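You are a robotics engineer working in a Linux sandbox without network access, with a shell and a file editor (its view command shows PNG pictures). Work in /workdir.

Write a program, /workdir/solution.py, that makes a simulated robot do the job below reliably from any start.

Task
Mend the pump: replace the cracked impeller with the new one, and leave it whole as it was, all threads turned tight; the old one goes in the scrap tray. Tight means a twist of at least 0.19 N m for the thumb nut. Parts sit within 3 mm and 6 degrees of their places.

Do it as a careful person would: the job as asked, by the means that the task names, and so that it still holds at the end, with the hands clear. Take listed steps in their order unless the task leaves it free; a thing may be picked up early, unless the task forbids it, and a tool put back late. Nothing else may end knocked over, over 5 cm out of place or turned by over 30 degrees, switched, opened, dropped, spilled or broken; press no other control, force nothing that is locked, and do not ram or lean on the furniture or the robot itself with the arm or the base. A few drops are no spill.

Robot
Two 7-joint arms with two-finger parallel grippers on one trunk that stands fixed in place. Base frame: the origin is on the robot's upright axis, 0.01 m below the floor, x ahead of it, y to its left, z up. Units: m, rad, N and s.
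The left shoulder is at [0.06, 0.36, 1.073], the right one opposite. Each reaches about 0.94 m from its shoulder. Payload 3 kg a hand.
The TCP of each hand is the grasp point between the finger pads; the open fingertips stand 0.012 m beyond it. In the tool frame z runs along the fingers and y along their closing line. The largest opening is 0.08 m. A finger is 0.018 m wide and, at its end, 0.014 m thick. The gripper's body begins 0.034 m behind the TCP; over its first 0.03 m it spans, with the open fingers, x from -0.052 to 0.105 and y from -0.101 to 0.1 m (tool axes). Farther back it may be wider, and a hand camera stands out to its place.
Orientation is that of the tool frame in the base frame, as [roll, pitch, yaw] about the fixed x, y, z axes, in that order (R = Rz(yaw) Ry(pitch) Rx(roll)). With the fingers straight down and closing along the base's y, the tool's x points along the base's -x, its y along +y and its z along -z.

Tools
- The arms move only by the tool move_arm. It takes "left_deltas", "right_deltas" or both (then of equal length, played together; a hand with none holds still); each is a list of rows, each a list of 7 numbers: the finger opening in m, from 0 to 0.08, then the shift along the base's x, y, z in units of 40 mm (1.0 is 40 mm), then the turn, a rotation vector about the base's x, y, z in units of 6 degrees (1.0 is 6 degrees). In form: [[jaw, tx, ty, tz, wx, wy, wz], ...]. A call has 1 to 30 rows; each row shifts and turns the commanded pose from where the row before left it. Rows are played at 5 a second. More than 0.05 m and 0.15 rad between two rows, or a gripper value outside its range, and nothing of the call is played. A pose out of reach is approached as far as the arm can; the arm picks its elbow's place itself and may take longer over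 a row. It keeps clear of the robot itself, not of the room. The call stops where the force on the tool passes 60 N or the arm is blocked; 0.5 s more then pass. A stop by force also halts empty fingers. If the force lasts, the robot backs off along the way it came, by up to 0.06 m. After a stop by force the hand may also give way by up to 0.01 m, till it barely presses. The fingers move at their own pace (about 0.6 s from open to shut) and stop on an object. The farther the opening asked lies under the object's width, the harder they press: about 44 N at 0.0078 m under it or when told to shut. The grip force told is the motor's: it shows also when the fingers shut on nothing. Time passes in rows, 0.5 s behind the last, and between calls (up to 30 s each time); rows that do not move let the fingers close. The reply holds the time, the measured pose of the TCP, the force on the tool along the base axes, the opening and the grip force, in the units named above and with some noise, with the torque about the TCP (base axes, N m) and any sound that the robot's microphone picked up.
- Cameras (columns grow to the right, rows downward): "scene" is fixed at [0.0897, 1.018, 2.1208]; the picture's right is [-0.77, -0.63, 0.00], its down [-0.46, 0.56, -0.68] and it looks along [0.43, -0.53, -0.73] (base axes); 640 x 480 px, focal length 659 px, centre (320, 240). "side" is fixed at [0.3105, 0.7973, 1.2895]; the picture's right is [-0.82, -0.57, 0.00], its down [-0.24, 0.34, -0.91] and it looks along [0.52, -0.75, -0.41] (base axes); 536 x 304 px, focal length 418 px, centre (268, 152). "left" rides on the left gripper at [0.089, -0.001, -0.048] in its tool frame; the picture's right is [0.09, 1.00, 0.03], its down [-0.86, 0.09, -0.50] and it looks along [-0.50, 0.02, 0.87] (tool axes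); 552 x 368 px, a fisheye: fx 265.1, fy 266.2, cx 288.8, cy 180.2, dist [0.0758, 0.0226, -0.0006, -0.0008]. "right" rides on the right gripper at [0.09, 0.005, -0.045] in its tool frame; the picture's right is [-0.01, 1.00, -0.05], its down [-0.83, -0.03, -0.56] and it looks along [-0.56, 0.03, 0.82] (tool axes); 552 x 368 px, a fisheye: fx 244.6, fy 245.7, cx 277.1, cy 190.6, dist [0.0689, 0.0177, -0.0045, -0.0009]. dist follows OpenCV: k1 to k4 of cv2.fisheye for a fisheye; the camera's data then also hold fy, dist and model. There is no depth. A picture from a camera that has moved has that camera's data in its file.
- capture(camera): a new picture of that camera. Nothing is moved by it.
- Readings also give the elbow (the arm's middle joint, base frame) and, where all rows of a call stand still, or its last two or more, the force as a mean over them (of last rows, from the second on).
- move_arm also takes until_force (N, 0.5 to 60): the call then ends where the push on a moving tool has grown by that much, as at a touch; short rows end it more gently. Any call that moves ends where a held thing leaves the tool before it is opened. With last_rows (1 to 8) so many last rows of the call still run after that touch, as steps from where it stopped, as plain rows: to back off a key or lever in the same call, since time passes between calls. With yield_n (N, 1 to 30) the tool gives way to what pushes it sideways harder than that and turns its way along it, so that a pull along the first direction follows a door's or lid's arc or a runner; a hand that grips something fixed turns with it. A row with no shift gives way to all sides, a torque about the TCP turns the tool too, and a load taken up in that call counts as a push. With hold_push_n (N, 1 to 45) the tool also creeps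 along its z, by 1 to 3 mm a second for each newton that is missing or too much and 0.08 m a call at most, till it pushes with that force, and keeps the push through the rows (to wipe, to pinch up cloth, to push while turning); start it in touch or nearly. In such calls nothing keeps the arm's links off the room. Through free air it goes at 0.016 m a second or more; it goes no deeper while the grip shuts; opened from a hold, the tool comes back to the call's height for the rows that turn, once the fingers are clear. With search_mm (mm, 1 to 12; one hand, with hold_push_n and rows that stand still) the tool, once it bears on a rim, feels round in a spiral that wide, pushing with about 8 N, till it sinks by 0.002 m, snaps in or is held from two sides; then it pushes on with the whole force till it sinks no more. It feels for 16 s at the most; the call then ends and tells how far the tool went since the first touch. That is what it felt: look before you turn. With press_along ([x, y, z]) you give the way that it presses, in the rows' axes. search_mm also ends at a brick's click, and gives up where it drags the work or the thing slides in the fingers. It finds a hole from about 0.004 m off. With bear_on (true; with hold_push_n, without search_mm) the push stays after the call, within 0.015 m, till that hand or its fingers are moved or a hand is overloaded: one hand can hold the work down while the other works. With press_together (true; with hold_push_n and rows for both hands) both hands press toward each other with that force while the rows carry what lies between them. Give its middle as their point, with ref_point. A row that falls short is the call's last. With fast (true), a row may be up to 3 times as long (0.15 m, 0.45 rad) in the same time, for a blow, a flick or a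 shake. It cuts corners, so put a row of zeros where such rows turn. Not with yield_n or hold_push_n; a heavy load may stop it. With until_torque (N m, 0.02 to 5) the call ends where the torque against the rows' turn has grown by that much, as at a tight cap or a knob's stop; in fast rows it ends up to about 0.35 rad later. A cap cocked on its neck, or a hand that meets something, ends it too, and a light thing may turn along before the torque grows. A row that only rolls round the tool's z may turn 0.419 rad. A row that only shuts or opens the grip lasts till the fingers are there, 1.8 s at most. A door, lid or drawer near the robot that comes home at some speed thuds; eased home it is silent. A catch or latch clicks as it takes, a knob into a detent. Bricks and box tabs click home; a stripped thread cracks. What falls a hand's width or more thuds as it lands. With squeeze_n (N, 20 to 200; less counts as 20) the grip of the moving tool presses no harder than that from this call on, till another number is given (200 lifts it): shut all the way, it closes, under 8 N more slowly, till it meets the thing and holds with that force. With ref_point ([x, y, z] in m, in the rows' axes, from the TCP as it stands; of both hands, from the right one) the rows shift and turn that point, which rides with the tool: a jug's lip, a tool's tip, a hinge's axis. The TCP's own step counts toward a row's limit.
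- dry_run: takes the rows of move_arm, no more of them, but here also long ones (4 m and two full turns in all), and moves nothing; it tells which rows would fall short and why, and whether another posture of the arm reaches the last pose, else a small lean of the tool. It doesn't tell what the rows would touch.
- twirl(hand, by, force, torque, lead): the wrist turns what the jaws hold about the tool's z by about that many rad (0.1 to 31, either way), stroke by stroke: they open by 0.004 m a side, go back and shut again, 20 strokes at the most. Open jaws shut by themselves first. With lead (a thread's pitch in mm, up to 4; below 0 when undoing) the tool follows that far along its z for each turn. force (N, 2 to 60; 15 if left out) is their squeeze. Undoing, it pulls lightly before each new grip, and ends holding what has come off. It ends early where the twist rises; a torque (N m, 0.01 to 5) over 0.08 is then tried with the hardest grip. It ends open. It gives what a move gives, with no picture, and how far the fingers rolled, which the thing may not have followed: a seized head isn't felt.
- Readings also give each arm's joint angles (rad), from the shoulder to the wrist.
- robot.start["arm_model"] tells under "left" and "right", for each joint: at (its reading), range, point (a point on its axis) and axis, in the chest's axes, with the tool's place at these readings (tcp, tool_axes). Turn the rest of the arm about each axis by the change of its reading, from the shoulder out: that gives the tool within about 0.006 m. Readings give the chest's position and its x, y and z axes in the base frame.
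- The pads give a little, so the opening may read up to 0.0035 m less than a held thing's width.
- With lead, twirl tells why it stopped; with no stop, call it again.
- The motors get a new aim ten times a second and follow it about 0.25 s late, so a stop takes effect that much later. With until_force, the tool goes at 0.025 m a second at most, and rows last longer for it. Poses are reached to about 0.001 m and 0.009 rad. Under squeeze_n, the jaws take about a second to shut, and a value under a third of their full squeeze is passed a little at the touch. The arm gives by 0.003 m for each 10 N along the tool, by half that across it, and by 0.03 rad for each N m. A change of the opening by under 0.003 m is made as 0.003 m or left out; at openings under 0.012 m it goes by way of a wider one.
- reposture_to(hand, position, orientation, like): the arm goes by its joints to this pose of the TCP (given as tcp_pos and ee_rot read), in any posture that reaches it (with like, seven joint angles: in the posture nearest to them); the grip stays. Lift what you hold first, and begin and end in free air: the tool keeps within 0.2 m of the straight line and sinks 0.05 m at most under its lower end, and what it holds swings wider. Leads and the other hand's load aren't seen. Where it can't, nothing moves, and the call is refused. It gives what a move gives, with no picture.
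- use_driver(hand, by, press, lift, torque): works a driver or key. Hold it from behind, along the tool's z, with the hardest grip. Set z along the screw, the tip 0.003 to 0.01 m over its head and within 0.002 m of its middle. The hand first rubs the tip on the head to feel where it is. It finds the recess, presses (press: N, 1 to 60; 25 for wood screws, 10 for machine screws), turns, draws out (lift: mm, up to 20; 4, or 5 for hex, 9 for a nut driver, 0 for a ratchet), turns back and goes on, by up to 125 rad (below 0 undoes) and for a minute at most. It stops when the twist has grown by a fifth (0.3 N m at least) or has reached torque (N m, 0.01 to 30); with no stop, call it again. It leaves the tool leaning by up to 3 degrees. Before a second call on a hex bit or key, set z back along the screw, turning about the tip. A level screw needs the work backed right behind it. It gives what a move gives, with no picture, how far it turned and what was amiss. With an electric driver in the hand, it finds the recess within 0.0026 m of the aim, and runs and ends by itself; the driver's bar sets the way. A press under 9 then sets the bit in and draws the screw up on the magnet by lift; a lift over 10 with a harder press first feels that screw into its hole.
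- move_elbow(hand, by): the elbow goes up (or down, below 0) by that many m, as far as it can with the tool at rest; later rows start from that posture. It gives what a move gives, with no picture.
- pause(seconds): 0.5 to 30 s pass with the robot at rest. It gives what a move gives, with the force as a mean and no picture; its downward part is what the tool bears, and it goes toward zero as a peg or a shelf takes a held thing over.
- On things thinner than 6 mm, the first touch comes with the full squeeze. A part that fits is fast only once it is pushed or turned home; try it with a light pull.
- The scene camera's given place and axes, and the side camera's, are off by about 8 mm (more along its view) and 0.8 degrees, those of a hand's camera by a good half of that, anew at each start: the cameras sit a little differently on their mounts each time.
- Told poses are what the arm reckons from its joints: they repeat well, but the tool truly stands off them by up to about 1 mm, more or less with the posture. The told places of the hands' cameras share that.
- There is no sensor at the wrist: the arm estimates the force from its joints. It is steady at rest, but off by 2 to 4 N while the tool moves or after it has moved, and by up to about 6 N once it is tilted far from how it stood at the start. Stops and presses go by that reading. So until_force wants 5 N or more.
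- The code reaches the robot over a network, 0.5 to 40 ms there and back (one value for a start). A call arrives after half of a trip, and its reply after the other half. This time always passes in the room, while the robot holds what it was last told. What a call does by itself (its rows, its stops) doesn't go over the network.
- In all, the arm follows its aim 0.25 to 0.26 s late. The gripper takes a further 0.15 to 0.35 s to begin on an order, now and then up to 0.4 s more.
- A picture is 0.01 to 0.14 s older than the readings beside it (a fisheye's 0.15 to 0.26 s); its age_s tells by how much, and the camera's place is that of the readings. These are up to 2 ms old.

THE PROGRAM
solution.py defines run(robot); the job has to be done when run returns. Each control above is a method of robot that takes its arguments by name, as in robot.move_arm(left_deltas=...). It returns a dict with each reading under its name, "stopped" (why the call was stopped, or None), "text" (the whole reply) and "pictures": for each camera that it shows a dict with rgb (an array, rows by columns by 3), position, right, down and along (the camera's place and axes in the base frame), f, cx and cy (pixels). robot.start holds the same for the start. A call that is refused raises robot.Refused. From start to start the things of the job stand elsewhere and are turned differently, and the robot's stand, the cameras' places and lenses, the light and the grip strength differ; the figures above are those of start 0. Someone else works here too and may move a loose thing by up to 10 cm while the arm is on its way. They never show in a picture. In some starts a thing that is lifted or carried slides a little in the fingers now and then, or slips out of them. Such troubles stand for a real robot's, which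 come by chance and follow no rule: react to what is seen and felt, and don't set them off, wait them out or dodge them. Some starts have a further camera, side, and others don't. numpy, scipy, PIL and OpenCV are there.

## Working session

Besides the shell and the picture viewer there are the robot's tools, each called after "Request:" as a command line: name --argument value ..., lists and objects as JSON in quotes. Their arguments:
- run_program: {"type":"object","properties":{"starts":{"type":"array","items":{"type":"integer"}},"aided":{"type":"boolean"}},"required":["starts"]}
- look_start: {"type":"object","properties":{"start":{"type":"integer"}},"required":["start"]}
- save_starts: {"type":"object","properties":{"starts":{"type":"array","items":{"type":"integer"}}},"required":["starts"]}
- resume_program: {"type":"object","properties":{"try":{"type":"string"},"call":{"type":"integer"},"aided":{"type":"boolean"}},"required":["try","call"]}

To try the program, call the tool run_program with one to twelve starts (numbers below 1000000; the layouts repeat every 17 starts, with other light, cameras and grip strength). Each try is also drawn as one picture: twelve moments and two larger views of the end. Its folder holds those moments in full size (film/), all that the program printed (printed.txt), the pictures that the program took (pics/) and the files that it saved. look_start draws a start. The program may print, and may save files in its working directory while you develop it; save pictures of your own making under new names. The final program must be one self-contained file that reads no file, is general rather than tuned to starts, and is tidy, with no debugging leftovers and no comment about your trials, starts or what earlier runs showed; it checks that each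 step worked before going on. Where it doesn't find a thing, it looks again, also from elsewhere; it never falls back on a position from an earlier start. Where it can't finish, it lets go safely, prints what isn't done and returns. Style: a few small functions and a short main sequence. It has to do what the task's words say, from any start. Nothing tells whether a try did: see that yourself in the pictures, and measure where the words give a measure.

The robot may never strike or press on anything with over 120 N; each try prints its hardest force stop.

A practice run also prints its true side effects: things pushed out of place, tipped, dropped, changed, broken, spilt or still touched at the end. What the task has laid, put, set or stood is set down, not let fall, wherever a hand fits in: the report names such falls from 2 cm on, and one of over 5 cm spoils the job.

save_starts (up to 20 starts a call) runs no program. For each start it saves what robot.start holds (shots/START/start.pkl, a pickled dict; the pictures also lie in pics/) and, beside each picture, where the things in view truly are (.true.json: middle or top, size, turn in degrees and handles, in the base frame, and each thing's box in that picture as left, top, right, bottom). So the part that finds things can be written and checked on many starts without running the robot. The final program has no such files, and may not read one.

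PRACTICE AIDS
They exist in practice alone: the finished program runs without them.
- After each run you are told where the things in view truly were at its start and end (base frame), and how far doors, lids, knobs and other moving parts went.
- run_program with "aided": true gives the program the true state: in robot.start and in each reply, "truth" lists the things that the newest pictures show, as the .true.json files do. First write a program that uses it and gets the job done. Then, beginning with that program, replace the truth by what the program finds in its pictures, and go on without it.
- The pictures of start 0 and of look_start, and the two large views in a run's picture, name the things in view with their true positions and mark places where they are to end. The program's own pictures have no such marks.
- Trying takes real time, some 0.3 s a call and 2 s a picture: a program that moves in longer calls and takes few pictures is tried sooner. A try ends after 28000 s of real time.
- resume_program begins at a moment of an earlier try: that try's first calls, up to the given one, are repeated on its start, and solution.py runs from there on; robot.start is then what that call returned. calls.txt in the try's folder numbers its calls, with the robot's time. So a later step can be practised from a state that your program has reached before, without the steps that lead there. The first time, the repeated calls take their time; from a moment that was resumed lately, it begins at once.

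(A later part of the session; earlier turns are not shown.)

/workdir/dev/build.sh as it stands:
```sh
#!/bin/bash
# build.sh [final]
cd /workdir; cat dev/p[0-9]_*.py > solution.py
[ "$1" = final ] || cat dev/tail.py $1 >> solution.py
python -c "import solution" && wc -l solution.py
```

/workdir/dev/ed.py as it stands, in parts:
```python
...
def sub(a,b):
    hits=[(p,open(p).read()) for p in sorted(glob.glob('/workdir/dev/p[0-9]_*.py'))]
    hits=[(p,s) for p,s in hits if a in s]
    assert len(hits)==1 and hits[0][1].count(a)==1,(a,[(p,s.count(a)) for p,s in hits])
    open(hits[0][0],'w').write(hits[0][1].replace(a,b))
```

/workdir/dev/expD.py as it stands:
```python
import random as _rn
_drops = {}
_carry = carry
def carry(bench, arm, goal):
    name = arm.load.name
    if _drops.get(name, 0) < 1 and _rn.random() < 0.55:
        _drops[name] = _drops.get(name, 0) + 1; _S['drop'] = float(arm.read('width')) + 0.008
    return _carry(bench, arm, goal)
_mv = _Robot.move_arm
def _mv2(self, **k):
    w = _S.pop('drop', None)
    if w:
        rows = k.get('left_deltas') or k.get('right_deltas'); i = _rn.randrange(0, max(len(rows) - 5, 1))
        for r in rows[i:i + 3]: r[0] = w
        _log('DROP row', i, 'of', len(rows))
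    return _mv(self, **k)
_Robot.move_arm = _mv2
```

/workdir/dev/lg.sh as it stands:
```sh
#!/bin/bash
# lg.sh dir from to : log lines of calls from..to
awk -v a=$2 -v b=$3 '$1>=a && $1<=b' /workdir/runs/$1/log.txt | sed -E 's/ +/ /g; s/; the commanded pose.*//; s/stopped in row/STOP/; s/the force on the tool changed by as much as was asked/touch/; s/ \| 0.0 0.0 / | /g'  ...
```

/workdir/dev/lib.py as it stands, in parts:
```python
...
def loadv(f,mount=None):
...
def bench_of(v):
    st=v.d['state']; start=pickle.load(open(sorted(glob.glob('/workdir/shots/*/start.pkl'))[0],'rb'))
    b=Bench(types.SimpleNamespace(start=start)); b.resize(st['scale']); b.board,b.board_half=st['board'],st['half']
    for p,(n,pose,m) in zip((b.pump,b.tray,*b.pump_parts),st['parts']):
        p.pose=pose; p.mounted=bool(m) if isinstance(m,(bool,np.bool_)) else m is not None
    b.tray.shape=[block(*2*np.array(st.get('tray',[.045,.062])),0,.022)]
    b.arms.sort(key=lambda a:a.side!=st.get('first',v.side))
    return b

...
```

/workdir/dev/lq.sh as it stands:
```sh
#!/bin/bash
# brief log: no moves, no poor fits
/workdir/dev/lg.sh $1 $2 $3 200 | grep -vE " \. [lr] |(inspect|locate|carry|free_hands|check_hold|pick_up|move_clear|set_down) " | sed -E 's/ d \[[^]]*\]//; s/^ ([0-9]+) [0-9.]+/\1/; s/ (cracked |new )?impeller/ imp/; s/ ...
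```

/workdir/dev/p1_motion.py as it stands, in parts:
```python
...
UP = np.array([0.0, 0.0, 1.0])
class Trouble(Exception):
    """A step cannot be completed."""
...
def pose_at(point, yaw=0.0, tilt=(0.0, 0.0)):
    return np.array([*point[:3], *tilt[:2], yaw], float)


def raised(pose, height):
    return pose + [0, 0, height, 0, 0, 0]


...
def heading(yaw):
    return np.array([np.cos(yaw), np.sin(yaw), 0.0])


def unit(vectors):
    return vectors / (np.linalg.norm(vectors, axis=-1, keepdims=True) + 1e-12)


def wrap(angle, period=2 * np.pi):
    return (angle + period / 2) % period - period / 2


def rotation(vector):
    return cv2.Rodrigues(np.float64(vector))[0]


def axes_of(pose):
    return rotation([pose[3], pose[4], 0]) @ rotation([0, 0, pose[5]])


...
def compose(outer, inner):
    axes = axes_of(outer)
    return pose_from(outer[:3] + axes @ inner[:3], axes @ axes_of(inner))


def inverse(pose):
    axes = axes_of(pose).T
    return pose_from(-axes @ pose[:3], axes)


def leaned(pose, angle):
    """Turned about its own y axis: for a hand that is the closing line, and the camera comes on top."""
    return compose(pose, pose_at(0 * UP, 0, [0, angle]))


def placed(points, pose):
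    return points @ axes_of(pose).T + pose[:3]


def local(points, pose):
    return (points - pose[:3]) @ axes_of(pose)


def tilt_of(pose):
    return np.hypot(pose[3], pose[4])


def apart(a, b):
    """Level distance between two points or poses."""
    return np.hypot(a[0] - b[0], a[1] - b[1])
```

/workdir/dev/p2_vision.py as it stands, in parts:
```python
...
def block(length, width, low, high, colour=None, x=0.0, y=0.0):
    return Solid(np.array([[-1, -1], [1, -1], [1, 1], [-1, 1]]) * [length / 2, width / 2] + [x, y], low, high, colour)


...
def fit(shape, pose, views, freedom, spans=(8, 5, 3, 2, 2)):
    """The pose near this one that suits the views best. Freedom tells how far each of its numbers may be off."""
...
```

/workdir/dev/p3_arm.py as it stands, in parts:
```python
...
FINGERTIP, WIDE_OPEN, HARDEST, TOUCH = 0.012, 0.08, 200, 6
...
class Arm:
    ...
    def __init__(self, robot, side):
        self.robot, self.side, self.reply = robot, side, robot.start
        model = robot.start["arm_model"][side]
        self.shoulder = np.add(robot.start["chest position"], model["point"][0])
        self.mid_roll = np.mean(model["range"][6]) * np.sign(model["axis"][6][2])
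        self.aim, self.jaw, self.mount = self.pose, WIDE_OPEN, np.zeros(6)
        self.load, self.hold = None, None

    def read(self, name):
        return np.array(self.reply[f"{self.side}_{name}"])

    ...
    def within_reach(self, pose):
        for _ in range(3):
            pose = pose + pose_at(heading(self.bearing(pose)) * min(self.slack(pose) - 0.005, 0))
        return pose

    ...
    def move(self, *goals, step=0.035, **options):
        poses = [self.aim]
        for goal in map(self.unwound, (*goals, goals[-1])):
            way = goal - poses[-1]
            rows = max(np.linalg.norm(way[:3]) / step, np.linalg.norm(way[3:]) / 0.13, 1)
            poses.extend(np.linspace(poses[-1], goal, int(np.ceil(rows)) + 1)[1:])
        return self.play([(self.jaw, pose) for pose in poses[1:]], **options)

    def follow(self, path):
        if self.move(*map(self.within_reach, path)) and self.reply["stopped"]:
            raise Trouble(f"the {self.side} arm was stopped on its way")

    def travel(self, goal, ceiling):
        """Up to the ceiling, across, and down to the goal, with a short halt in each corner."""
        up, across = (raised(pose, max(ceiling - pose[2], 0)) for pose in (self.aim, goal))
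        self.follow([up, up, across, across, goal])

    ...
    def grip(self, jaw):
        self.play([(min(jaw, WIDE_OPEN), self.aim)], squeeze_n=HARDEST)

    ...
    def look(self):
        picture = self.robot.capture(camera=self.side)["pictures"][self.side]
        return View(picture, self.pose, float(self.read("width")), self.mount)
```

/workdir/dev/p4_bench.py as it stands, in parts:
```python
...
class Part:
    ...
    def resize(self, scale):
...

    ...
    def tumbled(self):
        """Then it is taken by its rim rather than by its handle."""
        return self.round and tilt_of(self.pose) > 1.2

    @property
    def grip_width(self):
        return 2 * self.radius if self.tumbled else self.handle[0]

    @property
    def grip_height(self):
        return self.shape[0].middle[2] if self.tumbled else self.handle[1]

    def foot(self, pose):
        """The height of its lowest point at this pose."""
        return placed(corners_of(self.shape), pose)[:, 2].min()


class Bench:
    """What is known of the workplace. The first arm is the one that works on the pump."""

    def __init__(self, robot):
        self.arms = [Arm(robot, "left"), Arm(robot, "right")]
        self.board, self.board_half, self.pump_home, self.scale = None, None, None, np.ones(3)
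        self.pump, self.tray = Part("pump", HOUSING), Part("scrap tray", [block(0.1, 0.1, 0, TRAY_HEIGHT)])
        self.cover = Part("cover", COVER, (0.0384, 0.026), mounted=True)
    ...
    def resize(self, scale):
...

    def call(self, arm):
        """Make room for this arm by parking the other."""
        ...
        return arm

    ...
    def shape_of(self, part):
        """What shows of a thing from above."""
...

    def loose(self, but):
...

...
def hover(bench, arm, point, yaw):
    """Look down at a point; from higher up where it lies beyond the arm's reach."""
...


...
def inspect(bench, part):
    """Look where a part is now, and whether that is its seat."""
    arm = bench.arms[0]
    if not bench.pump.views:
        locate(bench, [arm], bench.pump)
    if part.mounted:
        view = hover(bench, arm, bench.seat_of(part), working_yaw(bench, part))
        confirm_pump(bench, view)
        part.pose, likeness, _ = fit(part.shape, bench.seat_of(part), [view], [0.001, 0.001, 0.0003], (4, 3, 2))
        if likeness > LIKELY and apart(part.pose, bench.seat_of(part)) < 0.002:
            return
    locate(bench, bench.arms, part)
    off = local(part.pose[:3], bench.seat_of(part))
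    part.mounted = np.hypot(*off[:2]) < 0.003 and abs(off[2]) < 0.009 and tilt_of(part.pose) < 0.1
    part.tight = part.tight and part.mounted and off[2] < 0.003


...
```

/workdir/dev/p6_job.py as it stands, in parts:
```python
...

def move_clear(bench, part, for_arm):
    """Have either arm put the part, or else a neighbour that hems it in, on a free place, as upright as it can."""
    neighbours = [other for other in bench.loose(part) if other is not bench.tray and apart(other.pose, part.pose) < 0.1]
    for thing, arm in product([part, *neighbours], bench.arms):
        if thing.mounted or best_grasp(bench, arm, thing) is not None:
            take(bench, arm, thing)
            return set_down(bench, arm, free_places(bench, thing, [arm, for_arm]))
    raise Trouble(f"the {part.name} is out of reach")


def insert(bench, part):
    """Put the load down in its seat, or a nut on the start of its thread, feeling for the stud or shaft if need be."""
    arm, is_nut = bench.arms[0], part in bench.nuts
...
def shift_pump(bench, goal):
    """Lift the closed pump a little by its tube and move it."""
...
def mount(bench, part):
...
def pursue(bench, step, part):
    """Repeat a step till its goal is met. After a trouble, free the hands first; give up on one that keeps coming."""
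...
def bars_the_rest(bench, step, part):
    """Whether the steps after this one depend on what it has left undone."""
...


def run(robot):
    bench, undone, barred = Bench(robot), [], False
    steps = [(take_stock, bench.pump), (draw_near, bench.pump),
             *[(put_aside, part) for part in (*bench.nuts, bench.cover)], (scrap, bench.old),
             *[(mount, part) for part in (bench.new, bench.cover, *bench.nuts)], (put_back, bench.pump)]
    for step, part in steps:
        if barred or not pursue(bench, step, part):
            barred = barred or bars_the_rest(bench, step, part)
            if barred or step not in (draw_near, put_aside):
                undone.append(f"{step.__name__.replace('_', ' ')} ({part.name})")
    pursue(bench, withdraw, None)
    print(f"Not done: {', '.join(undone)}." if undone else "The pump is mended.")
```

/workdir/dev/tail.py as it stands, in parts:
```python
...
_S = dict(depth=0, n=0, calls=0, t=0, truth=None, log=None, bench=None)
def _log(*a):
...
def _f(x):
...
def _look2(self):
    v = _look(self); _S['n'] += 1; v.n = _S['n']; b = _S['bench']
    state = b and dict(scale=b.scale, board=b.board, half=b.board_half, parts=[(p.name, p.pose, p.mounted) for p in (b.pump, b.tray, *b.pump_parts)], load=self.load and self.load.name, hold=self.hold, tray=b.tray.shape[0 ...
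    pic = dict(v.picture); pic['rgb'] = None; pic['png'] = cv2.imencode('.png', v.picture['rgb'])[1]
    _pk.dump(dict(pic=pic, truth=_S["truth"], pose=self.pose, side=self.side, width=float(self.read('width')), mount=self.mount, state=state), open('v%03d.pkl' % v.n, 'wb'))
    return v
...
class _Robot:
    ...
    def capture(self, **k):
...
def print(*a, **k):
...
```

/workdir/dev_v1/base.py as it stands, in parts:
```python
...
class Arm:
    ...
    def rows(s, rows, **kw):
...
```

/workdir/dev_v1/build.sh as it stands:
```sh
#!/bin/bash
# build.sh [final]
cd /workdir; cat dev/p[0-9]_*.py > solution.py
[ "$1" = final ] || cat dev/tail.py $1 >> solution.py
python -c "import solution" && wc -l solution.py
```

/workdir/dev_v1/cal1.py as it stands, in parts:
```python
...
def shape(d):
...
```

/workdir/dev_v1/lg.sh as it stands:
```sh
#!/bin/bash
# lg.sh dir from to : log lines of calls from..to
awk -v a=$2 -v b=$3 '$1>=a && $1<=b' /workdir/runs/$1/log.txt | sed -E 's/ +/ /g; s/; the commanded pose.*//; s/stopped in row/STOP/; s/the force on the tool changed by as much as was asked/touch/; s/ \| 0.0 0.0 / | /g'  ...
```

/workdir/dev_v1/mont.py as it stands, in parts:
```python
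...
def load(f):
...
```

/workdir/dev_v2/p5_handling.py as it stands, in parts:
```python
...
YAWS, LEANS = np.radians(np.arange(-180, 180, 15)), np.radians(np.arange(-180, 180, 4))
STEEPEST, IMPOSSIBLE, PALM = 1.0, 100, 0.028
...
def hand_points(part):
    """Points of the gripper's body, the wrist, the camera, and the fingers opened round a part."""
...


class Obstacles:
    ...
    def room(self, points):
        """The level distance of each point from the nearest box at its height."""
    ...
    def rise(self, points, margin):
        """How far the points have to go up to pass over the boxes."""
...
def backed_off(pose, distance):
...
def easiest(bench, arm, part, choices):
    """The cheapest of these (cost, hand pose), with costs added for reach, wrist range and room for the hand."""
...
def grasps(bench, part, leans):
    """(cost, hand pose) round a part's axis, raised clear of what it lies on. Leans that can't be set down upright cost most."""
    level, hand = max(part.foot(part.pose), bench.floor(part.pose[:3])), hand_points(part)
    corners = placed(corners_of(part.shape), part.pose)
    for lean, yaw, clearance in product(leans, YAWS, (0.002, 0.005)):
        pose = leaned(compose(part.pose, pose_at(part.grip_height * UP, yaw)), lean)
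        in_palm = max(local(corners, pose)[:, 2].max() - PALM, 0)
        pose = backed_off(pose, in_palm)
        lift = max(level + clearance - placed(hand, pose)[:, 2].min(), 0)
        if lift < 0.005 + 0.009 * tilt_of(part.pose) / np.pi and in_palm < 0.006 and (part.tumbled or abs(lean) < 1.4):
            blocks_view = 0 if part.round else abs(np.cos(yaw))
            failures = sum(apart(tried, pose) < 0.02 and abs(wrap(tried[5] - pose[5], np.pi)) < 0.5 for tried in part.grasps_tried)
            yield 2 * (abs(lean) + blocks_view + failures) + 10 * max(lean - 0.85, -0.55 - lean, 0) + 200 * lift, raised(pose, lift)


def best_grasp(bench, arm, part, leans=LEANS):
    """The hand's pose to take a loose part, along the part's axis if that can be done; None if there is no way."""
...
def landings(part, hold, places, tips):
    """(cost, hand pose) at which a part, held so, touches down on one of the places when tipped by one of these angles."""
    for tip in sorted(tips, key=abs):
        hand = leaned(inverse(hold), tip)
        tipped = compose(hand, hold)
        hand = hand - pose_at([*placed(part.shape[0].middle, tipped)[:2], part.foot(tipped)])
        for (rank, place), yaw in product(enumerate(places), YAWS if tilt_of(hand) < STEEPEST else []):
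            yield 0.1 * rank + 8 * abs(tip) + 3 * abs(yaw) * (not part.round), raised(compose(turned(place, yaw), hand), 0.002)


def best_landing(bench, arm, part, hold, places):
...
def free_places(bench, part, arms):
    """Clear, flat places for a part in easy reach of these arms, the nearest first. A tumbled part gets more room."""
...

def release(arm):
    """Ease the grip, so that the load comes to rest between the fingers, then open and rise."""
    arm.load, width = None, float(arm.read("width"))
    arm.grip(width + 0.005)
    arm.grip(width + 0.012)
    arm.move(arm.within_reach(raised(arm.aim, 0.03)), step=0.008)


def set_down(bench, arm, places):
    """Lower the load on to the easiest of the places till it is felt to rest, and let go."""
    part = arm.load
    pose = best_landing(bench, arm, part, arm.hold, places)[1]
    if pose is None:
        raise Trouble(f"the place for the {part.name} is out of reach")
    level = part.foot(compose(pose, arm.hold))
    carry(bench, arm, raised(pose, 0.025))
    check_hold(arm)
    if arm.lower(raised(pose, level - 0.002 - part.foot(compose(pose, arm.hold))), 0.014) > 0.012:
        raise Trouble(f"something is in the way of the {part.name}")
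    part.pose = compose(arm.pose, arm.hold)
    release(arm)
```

```bash
cd /workdir; cp -r dev dev_v3; rm -f dev_v3/*.pkl; cd dev; python - <<'E'
from ed import sub
sub('''        """Then it is taken by its rim rather than by its handle."""
        return self.round and tilt_of(self.pose) > 1.2

    @property
    def grip_width(self):
        return 2 * self.radius if self.tumbled else self.handle[0]

    @property
    def grip_height(self):
        return self.shape[0].middle[2] if self.tumbled else self.handle[1]
''','''        """Then it is taken by its rim rather than by its handle."""
        return tilt_of(self.pose) > (1.2 if self.round else 1.8)

    @property
    def by_faces(self):
        """A tumbled cover is too wide for the jaws, and is pinched at a long edge."""
        return self.tumbled and not self.round

    @property
    def grip_width(self):
        return self.shape[0].high if self.by_faces else 2 * self.radius if self.tumbled else self.handle[0]

    @property
    def grip_height(self):
        return self.shape[0].middle[2] if self.tumbled else self.handle[1]

    def grips(self):
        """Poses of the hand relative to the part."""
        if not self.by_faces:
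            return [pose_at(self.grip_height * UP, yaw) for yaw in YAWS]
        return [pose_at([0, side * self.shape[0].plan[2, 1], self.grip_height], yaw, [-side * np.pi / 2, 0])
                for side, yaw in product((-1, 1), (0, np.pi))]
''')
sub('''    """(cost, hand pose) round a part's axis, raised clear of what it lies on. Leans that can't be set down upright cost most."""''',
'''    """(cost, hand pose) of a part's grips, raised clear of what it lies on. Leans that can't be set down upright cost most."""''')
sub('''    for lean, yaw, clearance in product(leans, YAWS, (0.002, 0.005)):
        pose = leaned(compose(part.pose, pose_at(part.grip_height * UP, yaw)), lean)
''','''    for lean, grip, clearance in product(leans, part.grips(), (0.002, 0.005)):
        pose = leaned(compose(part.pose, grip), lean)
''')
sub("abs(np.cos(yaw))\n","abs(np.cos(grip[5]))\n")
sub('''        hand = leaned(inverse(hold), tip)
''','''        hand = compose(pose_at(0 * UP, 0, [tip, 0]), inverse(hold)) if part.by_faces else leaned(inverse(hold), tip)
''')
sub("3 * abs(yaw) * (not part.round)","3 * abs(wrap(yaw, np.pi)) * (not part.round)")
sub('''def release(arm):
    """Ease the grip, so that the load comes to rest between the fingers, then open and rise."""
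    arm.load, width = None, float(arm.read("width"))
    arm.grip(width + 0.005)
    arm.grip(width + 0.012)
    arm.move(arm.within_reach(raised(arm.aim, 0.03)), step=0.008)
''','''def release(arm, gap=0.012):
    """Ease the grip, so that the load comes to rest between the fingers, then open and draw back."""
    arm.load, width = None, float(arm.read("width"))
    arm.grip(width + 0.005)
    arm.grip(width + gap)
    arm.move(arm.within_reach(backed_off(arm.aim, 0.03)), step=0.008)
''')
sub('''    part.pose = compose(arm.pose, arm.hold)
    release(arm)

''','''    gap, part.pose = 0.05 if part.by_faces else 0.012, compose(arm.pose, arm.hold)
    release(arm, gap)

''')
sub('''def move_clear(bench, part, for_arm):''','''def topple(bench, cover):
    """A cover that stands on its tube offers no grip. Press one long edge down, so that the other comes up."""
    plate, tube = cover.shape[:2]
    for arm in bench.arms:
        choices = []
        for side in (-1, 1):
            pivot, edge = np.array([[0, side * cover.handle[0] / 2, tube.high], [0, side * (plate.plan[2, 1] - 0.007), 0]])
            arc = placed(np.array([pivot + rotation([side * angle, 0, 0]) @ (edge - pivot) for angle in (0, 0.4, 0.8)]), cover.pose)
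            arc += 0.011 * side * axes_of(cover.pose)[:, 1]
            ends = [(abs(lean) + abs(heading(yaw) @ axes_of(cover.pose)[:, 0]), backed_off(leaned(pose_at(arc[-1], yaw), lean), FINGERTIP))
                    for yaw, lean in product(YAWS, (0, -0.4, 0.4))]
            choices.append((*easiest(bench, arm, cover, ends), arc - arc[-1]))
        _, end, arc = min(choices, key=lambda choice: choice[0])
        if end is not None:
            path, arm.jaw = [end + pose_at(point) for point in arc], 0.0
            bench.call(arm).travel(raised(path[0], 0.025), bench.ceiling)
            arm.move(*path, step=0.004, until_force=2 * TOUCH)
            return arm.follow([raised(arm.aim, 0.04)])
    raise Trouble("the cover is out of reach")


def move_clear(bench, part, for_arm):''')
sub('''            return set_down(bench, arm, free_places(bench, thing, [arm, for_arm]))
    raise''','''            return set_down(bench, arm, free_places(bench, thing, [arm, for_arm]))
    if part.by_faces:
        return topple(bench, part)
    if all(nut.tight for nut in bench.nuts) and apart(bench.pump.pose, bench.pump_home) < 0.05:
        return shift_pump(bench, bench.pump_home + 0.06 * unit((bench.pump.pose - part.pose) * [1, 1, 0, 0, 0, 0]))
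    raise''')
sub('''    if not bench.pump.views:
        locate''','''    if not bench.pump.views and all(apart(other.pose, bench.pump.pose) > 0.05 for other in bench.loose(None)):
        locate''')
sub('''    bench, undone, barred = Bench(robot), [], False
''','''    bench, undone, barred = Bench(robot), {}, False
''')
sub('''*bench.nuts)], (put_back, bench.pump)]
    for step, part in steps:
        if barred or not pursue(bench, step, part):
            barred = barred or bars_the_rest(bench, step, part)
            if barred or step not in (draw_near, put_aside):
                undone.append(f"{step.__name__.replace('_', ' ')} ({part.name})")
    pursue(bench, withdraw, None)
    print(f"Not done: {', '.join(undone)}." if undone else "The pump is mended.")''','''*bench.nuts)], (scrap, bench.old), (put_back, bench.pump)]
    for step, part in steps:
        undone.pop((step, part), None)
        if barred or not pursue(bench, step, part):
            barred = barred or bars_the_rest(bench, step, part)
            if barred or step not in (draw_near, put_aside):
                undone[step, part] = f"{step.__name__.replace('_', ' ')} ({part.name})"
    pursue(bench, withdraw, None)
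    print(f"Not done: {', '.join(undone.values())}." if undone else "The pump is mended.")''')
E
cat ed.py; grep -n "YAWS, LEANS =" p*.py; ./lq.sh 022_start1 150 170 | cut -c1-110; ./lq.sh 022_start16 504 556 | grep -E "TRUE|DROP|TROUBLE"; ./lq.sh 021_start5 140 160 | grep -E "TRUE|DROP|TROUBLE"
```

```text
import glob
def sub(a,b):
    hits=[(p,open(p).read()) for p in sorted(glob.glob('/workdir/dev/p[0-9]_*.py'))]
    hits=[(p,s) for p,s in hits if a in s]
    assert len(hits)==1 and hits[0][1].count(a)==1,(a,[(p,s.count(a)) for p,s in hits])
    open(hits[0][0],'w').write(hits[0][1].replace(a,b))
p5_handling.py:5:YAWS, LEANS = np.radians(np.arange(-180, 180, 15)), np.radians(np.arange(-180, 180, 4))
154 TRUE pump cover [699. 270. 922.] foot 0.904 yaw -51 tilt 0
154 fit (v27) [698 270 903 | 0 -0 -51] L 0.86
154 best_landing left cover -> (0.3078 [461 216 814 | 0 0 39])
154 DROP row 3 of 19
155 !! TROUBLE the cover slipped out of the fingers
159 put_aside cover
161 TRUE pump cover [586. 201. 817.] foot 0.798 yaw -48 tilt 180
161 sight_pump (v28) ([698 269 877 | -51] 0.8926 148.8)
163 fit (v29) [460 215 814 | -0 0 -51] L 0.01
165 sight_part cover (v29 v30) ([586 201 837 | 150 99 115] 0.9787 166.7)
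167 fit (v31) [586 201 837 | 83 159 173] L 0.99
169 sight_part cover (v31 v32) ([586 201 836 | -49 172 -99] 0.981 175.4)
169 best_grasp left cover -> None
169 best_grasp right cover -> None
169 best_grasp left nut -> None
169 best_grasp right nut -> None
169 !! TROUBLE the cover is out of reach
504 TRUE pump cover [583. 62. 750.] foot 0.73 yaw -98 tilt 0
504 DROP row 13 of 22
505 !! TROUBLE the cover slipped out of the fingers
530 !! TROUBLE the nut seems to have moved
555 !! TROUBLE the cover is out of reach
141 TRUE pump cover [540. 157. 834.] foot 0.79 yaw -99 tilt 125
142 !! TROUBLE the cover slipped out of the fingers
148 TRUE pump cover [525. 162. 821.] foot 0.777 yaw -101 tilt 125
160 TRUE pump cover [546. 158. 834.] foot 0.79 yaw -101 tilt 125Traceback (most recent call last):
  File "<stdin>", line 60, in <module>
  File "/workdir/dev/ed.py", line 5, in sub
    assert len(hits)==1 and hits[0][1].count(a)==1,(a,[(p,s.count(a)) for p,s in hits])
           ^^^^^^^^^^^^^^^^^^^^^^^^^^^^^^^^^^^^^^^
AssertionError: ('    part.pose = compose(arm.pose, arm.hold)\n    release(arm)\n\n', [])
```

```bash
cd /workdir/dev; python - <<'E'
from ed import sub
sub('''    part.pose = compose(arm.pose, arm.hold)
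    release(arm)
''','''    gap, part.pose = 0.05 if part.by_faces else 0.012, compose(arm.pose, arm.hold)
    release(arm, gap)
''')
sub('''def move_clear(bench, part, for_arm):''','''def tipping_path(bench, arm, cover, side):
    """Poses for shut fingers that take a long edge of the cover down round the rim of its tube; none if there is no room."""
    plate, tube = cover.shape[:2]
    pivot, edge = np.array([[0, side * cover.handle[0] / 2, tube.high], [0, side * (plate.plan[2, 1] - 0.007), 0]])
    arc = [pivot + rotation([side * angle, 0, 0]) @ (edge - pivot) + [0, side * 0.011, 0] for angle in (0, 0.4, 0.8)]
    arc, lengthwise = placed(np.array(arc), cover.pose), axes_of(cover.pose)[:, 0]
    ends = [(abs(lean) + abs(heading(yaw) @ lengthwise), backed_off(leaned(pose_at(arc[-1], yaw), lean), FINGERTIP))
            for yaw, lean in product(YAWS, (0, -0.4, 0.4))]
    end = easiest(bench, arm, cover, ends)[1]
    return [] if end is None else [end + pose_at(point - arc[-1]) for point in arc]


def topple(bench, cover):
    """A cover that stands on its tube offers no grip until one edge is tipped up."""
    for arm, side in product(bench.arms, (-1, 1)):
        path = tipping_path(bench, arm, cover, side * np.sign(local(bench.pump.pose[:3], cover.pose)[1]))
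        if path:
            arm.jaw = 0.0
            bench.call(arm).travel(raised(path[0], 0.025), bench.ceiling)
            arm.move(*path, step=0.004, until_force=2 * TOUCH)
            return arm.follow([raised(arm.aim, 0.04)])
    raise Trouble("the cover is out of reach")


def move_clear(bench, part, for_arm):''')
sub('''            return set_down(bench, arm, free_places(bench, thing, [arm, for_arm]))
    raise''','''            return set_down(bench, arm, free_places(bench, thing, [arm, for_arm]))
    if part.by_faces:
        return topple(bench, part)
    if all(nut.tight for nut in bench.nuts) and apart(bench.pump.pose, bench.pump_home) < 0.05:
        return shift_pump(bench, bench.pump_home + 0.06 * unit((bench.pump.pose - part.pose) * [1, 1, 0, 0, 0, 0]))
    raise''')
sub('''    if not bench.pump.views:
        locate''','''    if not bench.pump.views and all(apart(other.pose, bench.pump.pose) > 0.05 for other in bench.loose(None)):
        locate''')
sub('''    bench, undone, barred = Bench(robot), [], False
''','''    bench, undone, barred = Bench(robot), {}, False
''')
sub('''*bench.nuts)], (put_back, bench.pump)]
    for step, part in steps:
        if barred or not pursue(bench, step, part):
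            barred = barred or bars_the_rest(bench, step, part)
            if barred or step not in (draw_near, put_aside):
                undone.append(f"{step.__name__.replace('_', ' ')} ({part.name})")
    pursue(bench, withdraw, None)
    print(f"Not done: {', '.join(undone)}." if undone else "The pump is mended.")''','''*bench.nuts)], (scrap, bench.old), (put_back, bench.pump)]
    for step, part in steps:
        undone.pop((step, part), None)
        if barred or not pursue(bench, step, part):
            barred = barred or bars_the_rest(bench, step, part)
            if barred or step not in (draw_near, put_aside):
                undone[step, part] = f"{step.__name__.replace('_', ' ')} ({part.name})"
    pursue(bench, withdraw, None)
    print(f"Not done: {', '.join(undone.values())}." if undone else "The pump is mended.")''')
s=open('tail.py').read()
s=s.replace("mount=self.mount, state=state)","mount=self.mount, state=state, joints=self.read('joint angles'), elbow=self.read('elbow'))")
open('tail.py','w').write(s)
s=open('expD.py').read()
s=s.replace("""        _log('DROP row', i, 'of', len(rows))
    return _mv(self, **k)""","""        _log('DROP row', i, 'of', len(rows))
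        del rows[i + 3:]; rows += [[w, 0, 0, 0, 0, 0, 0]] * 2
        r = _mv(self, **k); r['stopped'] = 'slip'; return r
    return _mv(self, **k)""")
open('expD.py','w').write(s)
E
cat > t19.py <<'E'
# offline check of cover recovery plans
from lib import *
f=lambda p: None if p is None else (np.round(p[:3]*1e3),np.round(np.degrees(p[3:])))
for d,n in (('022_start1',33),('022_start12',76),('021_start5',None)):
    if n is None: n=next(i for i in range(15,60) if (p:=pickle.load(open(f'/workdir/runs/{d}/v{i:03d}.pkl','rb'))['state']['parts'][2][1]) is not None and tilt_of(p)>2)
    v=loadv(f'/workdir/runs/{d}/v{n:03d}.pkl'); b=bench_of(v); c=b.cover; arm=b.arms[0]
    print(d,f(c.pose),'board',b.board[2])
    g=best_grasp(b,arm,c); print(' grasp',f(g))
    if g is None:
        for s in (-1,1): print(' tip',[f(p) for p in tipping_path(b,arm,c,s)])
    else:
        hold=compose(inverse(g),c.pose); cost,p=best_landing(b,arm,c,hold,free_places(b,c,[arm,arm])); print(' land',cost,f(p),f(compose(p,hold)),placed(hand_points(c),p)[:,2].min())
E
python t19.py
```

```text
022_start1 (array([586., 201., 837.]), array([-50., 172., -99.])) board 0.7982297845888162
 grasp None
 tip [(array([617., 228., 848.]), array([ 16., -16.,  45.])), (array([627., 237., 839.]), array([ 16., -16.,  45.])), (array([634., 243., 826.]), array([ 16., -16.,  45.]))]
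 tip [(array([552., 171., 848.]), array([ 0.,  0., 45.])), (array([542., 162., 839.]), array([ 0.,  0., 45.])), (array([535., 156., 826.]), array([ 0.,  0., 45.]))]
022_start12 (array([485., 183., 841.]), array([-39., 120., -72.])) board 0.8109603771160785
 grasp None
 tip [(array([513., 192., 893.]), array([ 0.,  0., 15.])), (array([528., 197., 899.]), array([ 0.,  0., 15.])), (array([544., 202., 897.]), array([ 0.,  0., 15.]))]
 tip []
021_start5 (array([504., 162., 832.]), array([ 20., 123., -99.])) board 0.8048450139933635
 grasp (array([530., 158., 864.]), array([  5.,  34., -99.]))
 land 6.35269428038931 (array([453., -19., 851.]), array([ -20.,  -46., -114.])) (array([479., -31., 823.]), array([  16.,   36., -114.])) 0.797110912559001
```

```bash
cd /workdir/dev; python - <<'E'
import re
s=open('p6_job.py').read()
a=s.index('def tipping_path('); b=s.index('def move_clear(')
s=s[:a]+'''def tipping_ways(cover):
    """Ways for a fingertip: press a long edge down if the cover stands on its tube, else draw the upper edge back."""
    plate, tube = cover.shape[:2]
    _, across, axis = axes_of(cover.pose).T
    for side in (-1, 1):
        pivot, edge = np.array([[0, side * cover.handle[0] / 2, tube.high], [0, side * (plate.plan[2, 1] - 0.007), 0]])
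        if abs(across[2]) < 0.5:
            arc = np.array([pivot + rotation([side * angle, 0, 0]) @ (edge - pivot) for angle in (0, 0.4, 0.8)])
            yield placed(arc, cover.pose) + 0.011 * side * across
        elif side * across[2] > 0:
            yield placed(edge, cover.pose) - 0.008 * UP + np.outer([0.032, -0.06], unit(axis * [1, 1, 0]))


def topple(bench, cover):
    """Tip a tumbled cover that offers no grip, with the fingers shut."""
    yaws = [yaw for yaw in YAWS if abs(heading(yaw) @ axes_of(cover.pose)[:, 0]) < 0.6]
    paths = [[backed_off(leaned(pose_at(point, yaw), lean), FINGERTIP) for point in way]
             for way, yaw, lean in product(tipping_ways(cover), yaws, (0, -0.4, 0.4))]
    for arm in bench.arms:
        costs = [sum(easiest(bench, arm, cover, [(tilt_of(pose), pose)])[0] for pose in path) for path in paths]
        if min(costs) < IMPOSSIBLE:
            path, arm.jaw = paths[np.argmin(costs)], 0.0
            bench.call(arm).travel(raised(path[0], 0.025), bench.ceiling)
            arm.move(*path, step=0.004, until_force=2 * TOUCH)
            return arm.follow([raised(arm.aim, 0.04)])
    raise Trouble("the cover is out of reach")


'''+s[b:]
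open('p6_job.py','w').write(s)
E
cat > mkres.py <<'E'
# mkres.py name=dir:view ... -> dev/expR.py : restores the bench from a saved view's state (chosen by the left TCP at resume)
import pickle,sys,glob
import numpy as np
out={}
for a in sys.argv[1:]:
    d,n,plan=a.split(':'); fs=[f'/workdir/runs/{d}/v{i:03d}.pkl' for i in range(1,int(n)+1)]
    ds=[pickle.load(open(f,'rb')) for f in fs]
    st=ds[-1]['state']; st['mounts']={x['side']:x['mount'] for x in ds}; st['plan']=plan
    out[next(x['pic']['f'] for x in ds if x['side']=='left')]=st
open('/workdir/dev/expR.py','w').write('''
_ST=_pk.loads(%r)
def _run(robot):
    st=_ST[robot.capture(camera='left')['pictures']['left']['f']]
    robot.start.setdefault('arm_model',_pk.loads(%r))
    bench=Bench(robot); bench.resize(st['scale']); bench.board,bench.board_half=st['board'],st['half']
    for p,(n,pose,m) in zip((bench.pump,bench.tray,*bench.pump_parts),st['parts']): p.pose=pose; p.mounted=bool(m)
    bench.tray.shape=[block(*2*np.array(st['tray']),0,.022)]; bench.pump_home=bench.pump.pose
    bench.arms.sort(key=lambda a:a.side!=st['first']); _S['bench']=bench
    for a in bench.arms: a.mount[:]=st['mounts'][a.side]
    for item in st['plan'].split(','):
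        step,who=item.split('.'); part=bench.nuts[int(who)] if who in '01' else getattr(bench,who)
        print(item,pursue(bench,globals()[step],part))
def elbow(bench,_):
    arm=bench.arms[0]; hover(bench,arm,bench.pump.pose,0.0)
    for by in (0.3,-0.04,-0.04,0.3):
        arm.reply=arm.robot.r.move_elbow(hand=arm.side,by=by); _log('ELBOW',by,arm.read('elbow'),arm.read('joint angles'),_f(arm.pose),arm.reply['t'],arm.reply['text'][:150].replace('\\n','/'))
        fit(bench.shape_of(bench.pump),bench.pump.pose,[arm.look()],[.005,.005,.005,0,0,.05])
    return True
'''%(pickle.dumps(out),pickle.dumps(pickle.load(open(sorted(glob.glob('/workdir/shots/*/start.pkl'))[0],'rb'))['arm_model'])))
E
grep -nE "^ *(169|293|161|148) " ../runs/022_start1/calls.txt | head -3; ./lq.sh 022_start223 128 140 | cut -c1-90; python mkres.py 022_start1:33:put_aside.cover,elbow.pump 022_start12:75:put_aside.cover 022_start223:26:put_aside.cover; ./build.sh dev/expR.py
```

```text
148:148 414.0 s move_arm
161:161 437.4 s capture
169:169 466.5 s capture
129 lower left -> 9.125e-05
132 !! TROUBLE the cover slipped out of the fingers
136 put_aside cover
138 TRUE pump cover [799. 266. 886.] foot 0.867 yaw -119 tilt 0
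138 sight_pump (v27) ([748 126 867 | -89] 0.04984 -51.78)
140 sight_pump (v28) ([669 299 867 | -78] 0.09903 -49.24)
1474 solution.py
```

```bash
cd /workdir/dev; python mkres.py 022_start1:33:put_aside.cover,elbow.pump 022_start12:75:put_aside.cover 022_start223:27:put_aside.cover; ./build.sh dev/expR.py; sed -n '159p' ../runs/022_start1/calls.txt; sed -n '253,257p' ../runs/022_start12/calls.txt; sed -n 136p ../runs/022_start223/calls.txt
```

```text
1474 solution.py
159 433.6 s move_arm
253 632.4 s move_arm
254 634.1 s move_arm
255 635.8 s move_arm
256 639.1 s move_arm
257 639.1 s capture
136 401.6 s move_arm
```

Request:
resume_program --try "022_start1" --call 159 --aided true

```text
start 1: the program ran to its end; ended at 522 s after 38 calls; force stops 0; side effects: none; picture: runs/023_start1/film.png
truly, at the start (base frame, m): drain pump middle [0.704, 0.273, 0.847], turned -51.0 degrees; new impeller middle [0.649, 0.066, 0.816], turned 11.0 degrees; pump cover middle [0.7, 0.269, 0.896], turned -51.0 degrees; thumb nut middle [0.667, 0.31, 0.891], turned -51.0 degrees; thumb nut middle [0.732, 0.228, 0.891], turned -51.0 degrees; scrap tray top [0.748, 0.051, 0.802], turned -86.0 degrees; scrap tray middle [0.748, 0.051, 0.811], turned -86.0 degrees; blue work board middle [0.676, 0.241, 0.794], turned -80.0 degrees
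truly, at the end (base frame, m): drain pump middle [0.703, 0.273, 0.847], turned -51.0 degrees; new impeller middle [0.65, 0.066, 0.816], turned 11.0 degrees; pump cover middle [0.501, 0.152, 0.808], turned -66.0 degrees; thumb nut middle [0.631, 0.396, 0.806], turned -74.0 degrees; thumb nut middle [0.651, 0.156, 0.806], turned 59.0 degrees; cracked impeller middle [0.699, 0.27, 0.875], turned -51.0 degrees; scrap tray top [0.749, 0.051, 0.802], turned -86.0 degrees; blue work board middle [0.676, 0.241, 0.794], turned -80.0 degrees; drain pump leaflet middle [0.927, 0.389, 0.922], turned -81.0 degrees; scrap tray middle [0.749, 0.051, 0.811], turned -86.0 degrees
put_aside.cover True
elbow.pump True
```

```bash
cd /workdir/dev; ./lg.sh 023_start1 0 40 230 | grep -vE "locate|inspect|sight_pump|TRUE (thumb|scrap|new|crack|drain)" | sed -E 's/ t: .*//; s/ Tz [-0-9.]+//'
```

```text
 1 0.0 TRUE pump cover [586. 201. 817.] foot 0.798 yaw -48.0 tilt 180
 1 0.0 put_aside cover
 2 437.4 . l 12 [698.8 269.4 958.7] F [-0.4 -1.5 -0.7] w 79.6 0.1 
 4 440.1 . l 9 [586.2 201.3 958.4] F [ 0.1 0.9 -2.4] w 79.6 0.1 
 5 440.1 fit (v2) [586.3 200.8 836.9 | 70.1 165.6 -177.4] d [0.0 -0.3 0.2] L 0.99
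 5 440.1 move_clear cover left
 5 440.1 best_grasp left cover -> None
 5 440.1 best_grasp right cover -> None
 5 440.1 best_grasp left right nut -> None
 5 440.1 best_grasp right right nut -> None
 5 440.1 topple cover
 6 447.2 . l 12 [552.9 170.5 873.6] F [ 0.4 -1.8 -0.7] w 0.0 36.5 
 7 451.4 . l 18 until_f=12 [535.9 155.7 827.4] F [-0.2 1.6 2.5] w 0.0 36.7 
 8 452.5 . l 3 [535.3 156.1 866.2] F [-0.4 -0.4 -2. ] w 0.0 36.6 
 8 452.5 put_aside cover
 9 455.4 . l 12 [586.5 201.0 958.8] F [-0.7 1.3 -1.6] w 80.0 0.0 
 10 455.4 TRUE pump cover [566. 184. 824.] foot 0.773 yaw -60.0 tilt 119
 10 455.4 fit (v3) [589.4 203.8 837.7 | 51.0 171.1 -162.0] d [3.1 3.0 0.8] L 0.11
 11 458.6 . l 13 [586.3 200.9 958.7] F [ 0.3 0. -2.1] w 80.0 0.0 
 12 458.6 sight_part cover (v3 v4) ([551.1 176.1 833.5 | -54.7 105.7 -68.2] 0.9275 187.3) cpu 10
 13 470.6 . l 13 [551.6 175.8 958.5] F [ 0.2 0.5 -1.3] w 80.0 0.1 
 14 470.6 fit (v5) [551.1 176.1 834.0 | -54.5 105.7 -68.4] d [-0.0 -0.0 0.5] L 0.97
 15 474.5 . l 16 [551.5 175.9 958.6] F [ 0.1 -0.2 -1.4] w 80.0 0.1 
 16 474.5 sight_part cover (v5 v6) ([551.1 176.2 833.7 | -55.0 105.7 -68.0] 0.9362 181.2) cpu 5
 16 474.5 move_clear cover left
 16 474.5 best_grasp left cover -> None
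 16 474.5 best_grasp right cover -> None
 16 474.5 topple cover
 17 484.6 . l 20 [592.7 201.5 892.0] F [ 0.5 2.2 -0.9] w 0.0 35.7 
 18 491.2 . l 30 until_f=12 [510.9 158.5 868.9] F [ 0.5 -0.1 0.9] w 0.0 36.2 
 19 491.9 . l 1 until_f=12 [511.3 158.7 868.9] F [ 0.8 -0.2 1.1] w 0.0 35.9 
 20 493.0 . l 3 [511.9 159.1 907.7] F [-0.3 -0.4 -1.2] w 0.0 35.8 
 20 493.0 put_aside cover
 21 495.4 . l 9 [551.1 176.6 958.6] F [ 0.3 0.4 -2.5] w 79.6 0.0 
 22 495.4 TRUE pump cover [501. 152. 808.] foot 0.789 yaw -66.0 tilt 0
 22 495.4 fit (v7) [553.0 177.7 833.8 | -44.5 109.0 -73.4] d [1.9 1.5 0.1] L 0.07
 23 498.2 . l 11 [551.2 176.4 958.8] F [-0.3 0.5 -1.5] w 79.6 0.1 
 24 498.2 sight_part cover (v7 v8) ([501.5 151.0 787.9 | 0.0 0.1 -66.4] 0.8297 225.1) cpu 4
 25 504.3 . l 10 [501.5 150.8 958.5] F [-1.8 1.1 -1.5] w 79.6 0.1 
 26 504.3 fit (v9) [502.0 151.5 787.9 | 0.1 -0.1 -66.3] d [0.5 0.5 -0.0] L 0.89
 27 507.9 . l 15 [501.9 150.6 958.8] F [ 1.4 0.9 -2. ] w 79.6 0.0 
 28 507.9 sight_part cover (v9 v10) ([501.5 151.5 788.6 | 0.1 0.1 -66.3] 0.8199 227.7) cpu 4
 28 507.9 best_grasp left cover -> [501.5 151.5 814.7 | 23.7]
 29 516.0 . l 18 [698.8 269.6 958.1] F [-0.7 0.2 0.1] w 79.6 0.1 
 30 516.0 ELBOW 0.3 [0.2549 0.3049 1.3288] [ 0.382 0.419 -0.267 1.812 0.134 0.927 0.058] [698.8 269.6 958.2 | 0.0 -0.1 0.2] 516.9
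 31 516.0 fit (v12) [698.5 269.5 877.5 | -51.3] d [0.1 0.1 0.1] L 0.88
 31 516.0 ELBOW -0.04 [0.244 0.2091 1.2958] [ 0.981 0.654 -0.99 1.78 0.627 1.054 -0.237] [698.6 269.1 958.6 | -0.1 -0.2 0.1] 518.6
 32 516.0 fit (v13) [698.4 269.4 877.3 | -51.3] d [-0.1 -0.1 -0.2] L 0.86
 32 516.0 ELBOW -0.04 [0.242 0.1619 1.258 ] [ 1.122 0.86 -1.229 1.756 0.878 1.19 -0.365] [698.5 269.1 958.3 | 0.0 -0.2 0.1] 519.8
 33 516.0 fit (v14) [698.7 269.1 877.3 | -51.3] d [0.2 -0.3 -0.2] L 0.87
 33 516.0 ELBOW 0.3 [0.251 0.271 1.323] [ 0.651 0.475 -0.574 1.803 0.307 0.953 -0.049] [698.9 269.6 958.3 | 0.0 -0.1 0.2] 521.5
 34 516.0 fit (v15) [698.8 269.8 878.0 | -51.2] d [0.3 0.3 0.6] L 0.87
 34 516.0 END cpu 28
```

Request:
resume_program --try "022_start12" --call 256 --aided true

```text
start 12: the program ran to its end; ended at 2103 s after 236 calls; force stops 0; side effects: none; picture: runs/024_start12/film.png
truly, at the start (base frame, m): drain pump middle [0.668, 0.273, 0.862], turned -59.0 degrees; new impeller middle [0.586, 0.038, 0.825], turned 133.0 degrees; pump cover middle [0.662, 0.27, 0.913], turned -59.0 degrees; thumb nut middle [0.633, 0.319, 0.908], turned -59.0 degrees; thumb nut middle [0.692, 0.222, 0.908], turned -59.0 degrees; scrap tray top [0.809, 0.085, 0.815], turned -95.0 degrees; scrap tray middle [0.809, 0.085, 0.824], turned -95.0 degrees; blue work board middle [0.701, 0.246, 0.806], turned -76.0 degrees
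truly, at the end (base frame, m): drain pump middle [0.666, 0.273, 0.862], turned -60.0 degrees; new impeller middle [0.661, 0.27, 0.89], turned -146.0 degrees; pump cover middle [0.509, 0.101, 0.821], turned -58.0 degrees; thumb nut middle [0.591, 0.395, 0.819], turned -56.0 degrees; thumb nut middle [0.47, -0.044, 0.809], turned 86.0 degrees; cracked impeller middle [0.805, 0.104, 0.833], turned -79.0 degrees; scrap tray top [0.809, 0.085, 0.815], turned -95.0 degrees; blue work board middle [0.701, 0.246, 0.806], turned -76.0 degrees; scrap tray middle [0.809, 0.085, 0.824], turned -95.0 degrees
put_aside.cover True
```

Request:
resume_program --try "022_start223" --call 136 --aided true

```text
start 223: the program ran to its end; ended at 441 s after 22 calls; force stops 0; side effects: none; picture: runs/025_start223/film.png
truly, at the start (base frame, m): drain pump middle [0.804, 0.262, 0.837], turned -119.0 degrees; new impeller middle [0.655, 0.153, 0.796], turned 49.0 degrees; pump cover middle [0.8, 0.264, 0.886], turned -119.0 degrees; thumb nut middle [0.823, 0.307, 0.881], turned -119.0 degrees; thumb nut middle [0.776, 0.221, 0.881], turned -119.0 degrees; scrap tray top [0.91, 0.036, 0.792], turned 116.0 degrees
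truly, at the end (base frame, m): drain pump middle [0.803, 0.262, 0.837], turned -119.0 degrees; new impeller middle [0.655, 0.153, 0.796], turned 49.0 degrees; pump cover middle [0.576, 0.262, 0.797], turned -119.0 degrees; thumb nut middle [0.726, 0.362, 0.796], turned 68.0 degrees; thumb nut middle [0.696, 0.302, 0.796], turned 80.0 degrees; cracked impeller middle [0.799, 0.265, 0.864], turned -119.0 degrees; scrap tray top [0.91, 0.036, 0.792], turned 116.0 degrees; blue work board middle [0.811, 0.233, 0.783], turned -78.0 degrees; scrap tray middle [0.91, 0.036, 0.8], turned 116.0 degrees
put_aside.cover True
```

```bash
cd /workdir/dev; ./lq.sh 024_start12 0 240 110 | grep -vE "^[0-9]+ fit|TRUE (nut|scrap|imp|drain)" | head -70
```

```text
1 TRUE pump cover [501. 188. 829.] foot 0.781 yaw -72 tilt 126
1 put_aside cover
3 sight_pump (v1) ([661 270 893 | -59] 0.9383 165.3)
7 sight_part cover (v2 v3) ([485 183 841 | -39 120 -72] 0.7106 103.7)
7 best_grasp left cover -> None
7 best_grasp right cover -> None
7 topple cover
11 put_aside cover
13 TRUE pump cover [422. 167. 829.] foot 0.781 yaw -87 tilt 126
15 sight_part cover (v4 v5) ([661 270 891 | -0 0 -59] 0.08911 -32.48)
19 sight_part cover (v6 v7) ([536 183 813 | -2 7 -76] 0.2027 -26.65)
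21 sight_part cover (v8) ([593 639 856 | -14 62 -75] 0.3673 -5.132)
25 sight_part cover (v9 v10) ([506 684 851 | 133 92 -117] 0.3229 -14.53)
29 sight_part cover (v11 v12) ([530 587 856 | -117 134 68] 0.2564 -27.07)
31 sight_part cover (v13) ([691 287 948 | -80 -118 -87] 0.1573 -31.07)
33 sight_part cover (v14) ([608 233 933 | -26 105 -75] 0.4272 2.773)
37 sight_part cover (v15 v16) ([679 300 928 | 31 -144 -86] 0.4664 21.85)
41 sight_part cover (v17 v18) ([624 311 978 | 24 -84 -116] 0.05608 -54.43)
43 sight_part cover (v19) ([690 286 922 | -10 40 -65] 0.544 29.24)
47 sight_part cover (v20 v21) ([642 253 866 | 15 147 -149] 0.1244 -73.02)
49 sight_part cover (v22) ([474 -60 837 | -5 12 -156] 0.3169 2.096)
53 sight_part cover (v23 v24) ([477 51 881 | -48 -37 -98] 0.2517 -23.5)
53 calibrate right (0.001 0.001 0 0)
56 sight_pump (v25) ([658 262 896 | -59] 0.8615 147.7)
58 sight_pump (v26) ([656 264 897 | -59] 0.8714 150.3)
60 sight_pump (v27) ([658 262 896 | -59] 0.8768 141.3)
62 sight_pump (v28) ([661 262 897 | -59] 0.8554 145)
64 sight_pump (v29) ([664 263 896 | -59] 0.8162 134.7)
68 sight_part cover (v30 v31) ([538 177 860 | 29 -122 -78] 0.3949 -1.886)
72 sight_part cover (v32 v33) ([459 143 873 | 11 -46 -99] 0.2856 -36.27)
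76 sight_part cover (v34 v35) ([626 258 867 | 4 137 -123] 0.1128 -90.75)
78 sight_part cover (v36) ([703 294 935 | -30 -8 -84] 0.6417 22.24)
82 sight_part cover (v37 v38) ([774 332 853 | -11 48 -68] 0.4349 13.04)
86 sight_part cover (v39 v40) ([776 334 854 | -11 48 -68] 0.2078 -72.45)
88 sight_part cover (v41) ([470 -24 852 | 146 36 -158] 0.2264 -16.15)
90 sight_part cover (v42) ([686 539 856 | 140 25 -167] 0.5692 25.89)
94 sight_part cover (v43 v44) ([706 537 886 | -46 -8 -140] 0.4192 5.678)
98 sight_part cover (v45 v46) ([630 549 865 | 130 -47 -13] 0.2773 -46.24)
100 sight_part cover (v47) ([699 285 921 | 30 -152 -83] 0.4778 15.49)
104 sight_part cover (v48 v49) ([644 228 943 | -127 -54 -77] 0.1181 -89.08)
106 sight_part cover (v50) ([612 198 966 | -47 80 -151] 0.6035 16.08)
110 sight_part cover (v51 v52) ([685 218 924 | -13 31 -110] 0.2712 -39.02)
110 !! TROUBLE the cover can't be found
112 put_aside cover
115 sight_pump (v53) ([661 270 893 | -59] 0.9219 160.4)
119 sight_part cover (v54 v55) ([469 301 846 | 13 144 -110] 0.1768 -44.86)
123 sight_part cover (v56 v57) ([596 270 984 | -88 28 -61] 0.02232 -49.95)
125 sight_part cover (v58) ([629 257 898 | -0 -2 -59] 0.2142 -19.66)
127 sight_part cover (v59) ([607 183 945 | 48 145 -149] 0.2381 -25.57)
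129 sight_part cover (v60) ([614 238 935 | 16 -68 -77] 0.6142 24.2)
133 sight_part cover (v61 v62) ([686 304 926 | 31 -144 -85] 0.4609 20.27)
137 sight_part cover (v63 v64) ([661 269 887 | 1 -1 -59] 0.1556 -61.65)
139 sight_part cover (v65) ([664 302 970 | 85 -101 -110] 0.5292 24.8)
143 sight_part cover (v66 v67) ([661 241 858 | 90 136 166] 0.1356 -82.23)
145 sight_part cover (v68) ([475 -62 836 | -9 10 -152] 0.3175 2.101)
149 sight_part cover (v69 v70) ([477 43 884 | -39 -34 -96] 0.2273 -28.32)
154 sight_part cover (v71 v72) ([533 180 865 | 29 -122 -75] 0.3652 -12.07)
158 sight_part cover (v73 v74) ([446 126 850 | 26 -111 -76] 0.2688 -28.2)
162 sight_part cover (v75 v76) ([592 177 880 | 19 -82 -35] 0.1754 -82.64)
164 sight_part cover (v77) ([727 318 925 | -29 -8 -146] 0.4271 2.548)
168 sight_part cover (v78 v79) ([794 303 850 | -14 56 -74] 0.3529 -16.19)
172 sight_part cover (v80 v81) ([791 305 848 | -14 53 -74] 0.3317 -25.28)
174 sight_part cover (v82) ([470 -35 856 | -152 -39 -167] 0.3786 -1.923)
178 sight_part cover (v83 v84) ([458 -45 847 | 79 -153 -138] 0.2998 -31.15)
180 sight_part cover (v85) ([685 541 855 | 144 4 179] 0.4443 7.759)
184 sight_part cover (v86 v87) ([598 635 851 | 28 -120 -77] 0.3197 -29.47)
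188 sight_part cover (v88 v89) ([588 652 862 | 32 -127 -41] 0.3738 -9.291)
190 sight_part cover (v90) ([692 233 935 | 33 -146 -0] 0.4964 19.29)
194 sight_part cover (v91 v92) ([577 265 865 | 58 -89 -60] 0.1984 -75)
196 sight_part cover (v93) ([613 199 969 | -47 81 -151] 0.569 12.17)
```

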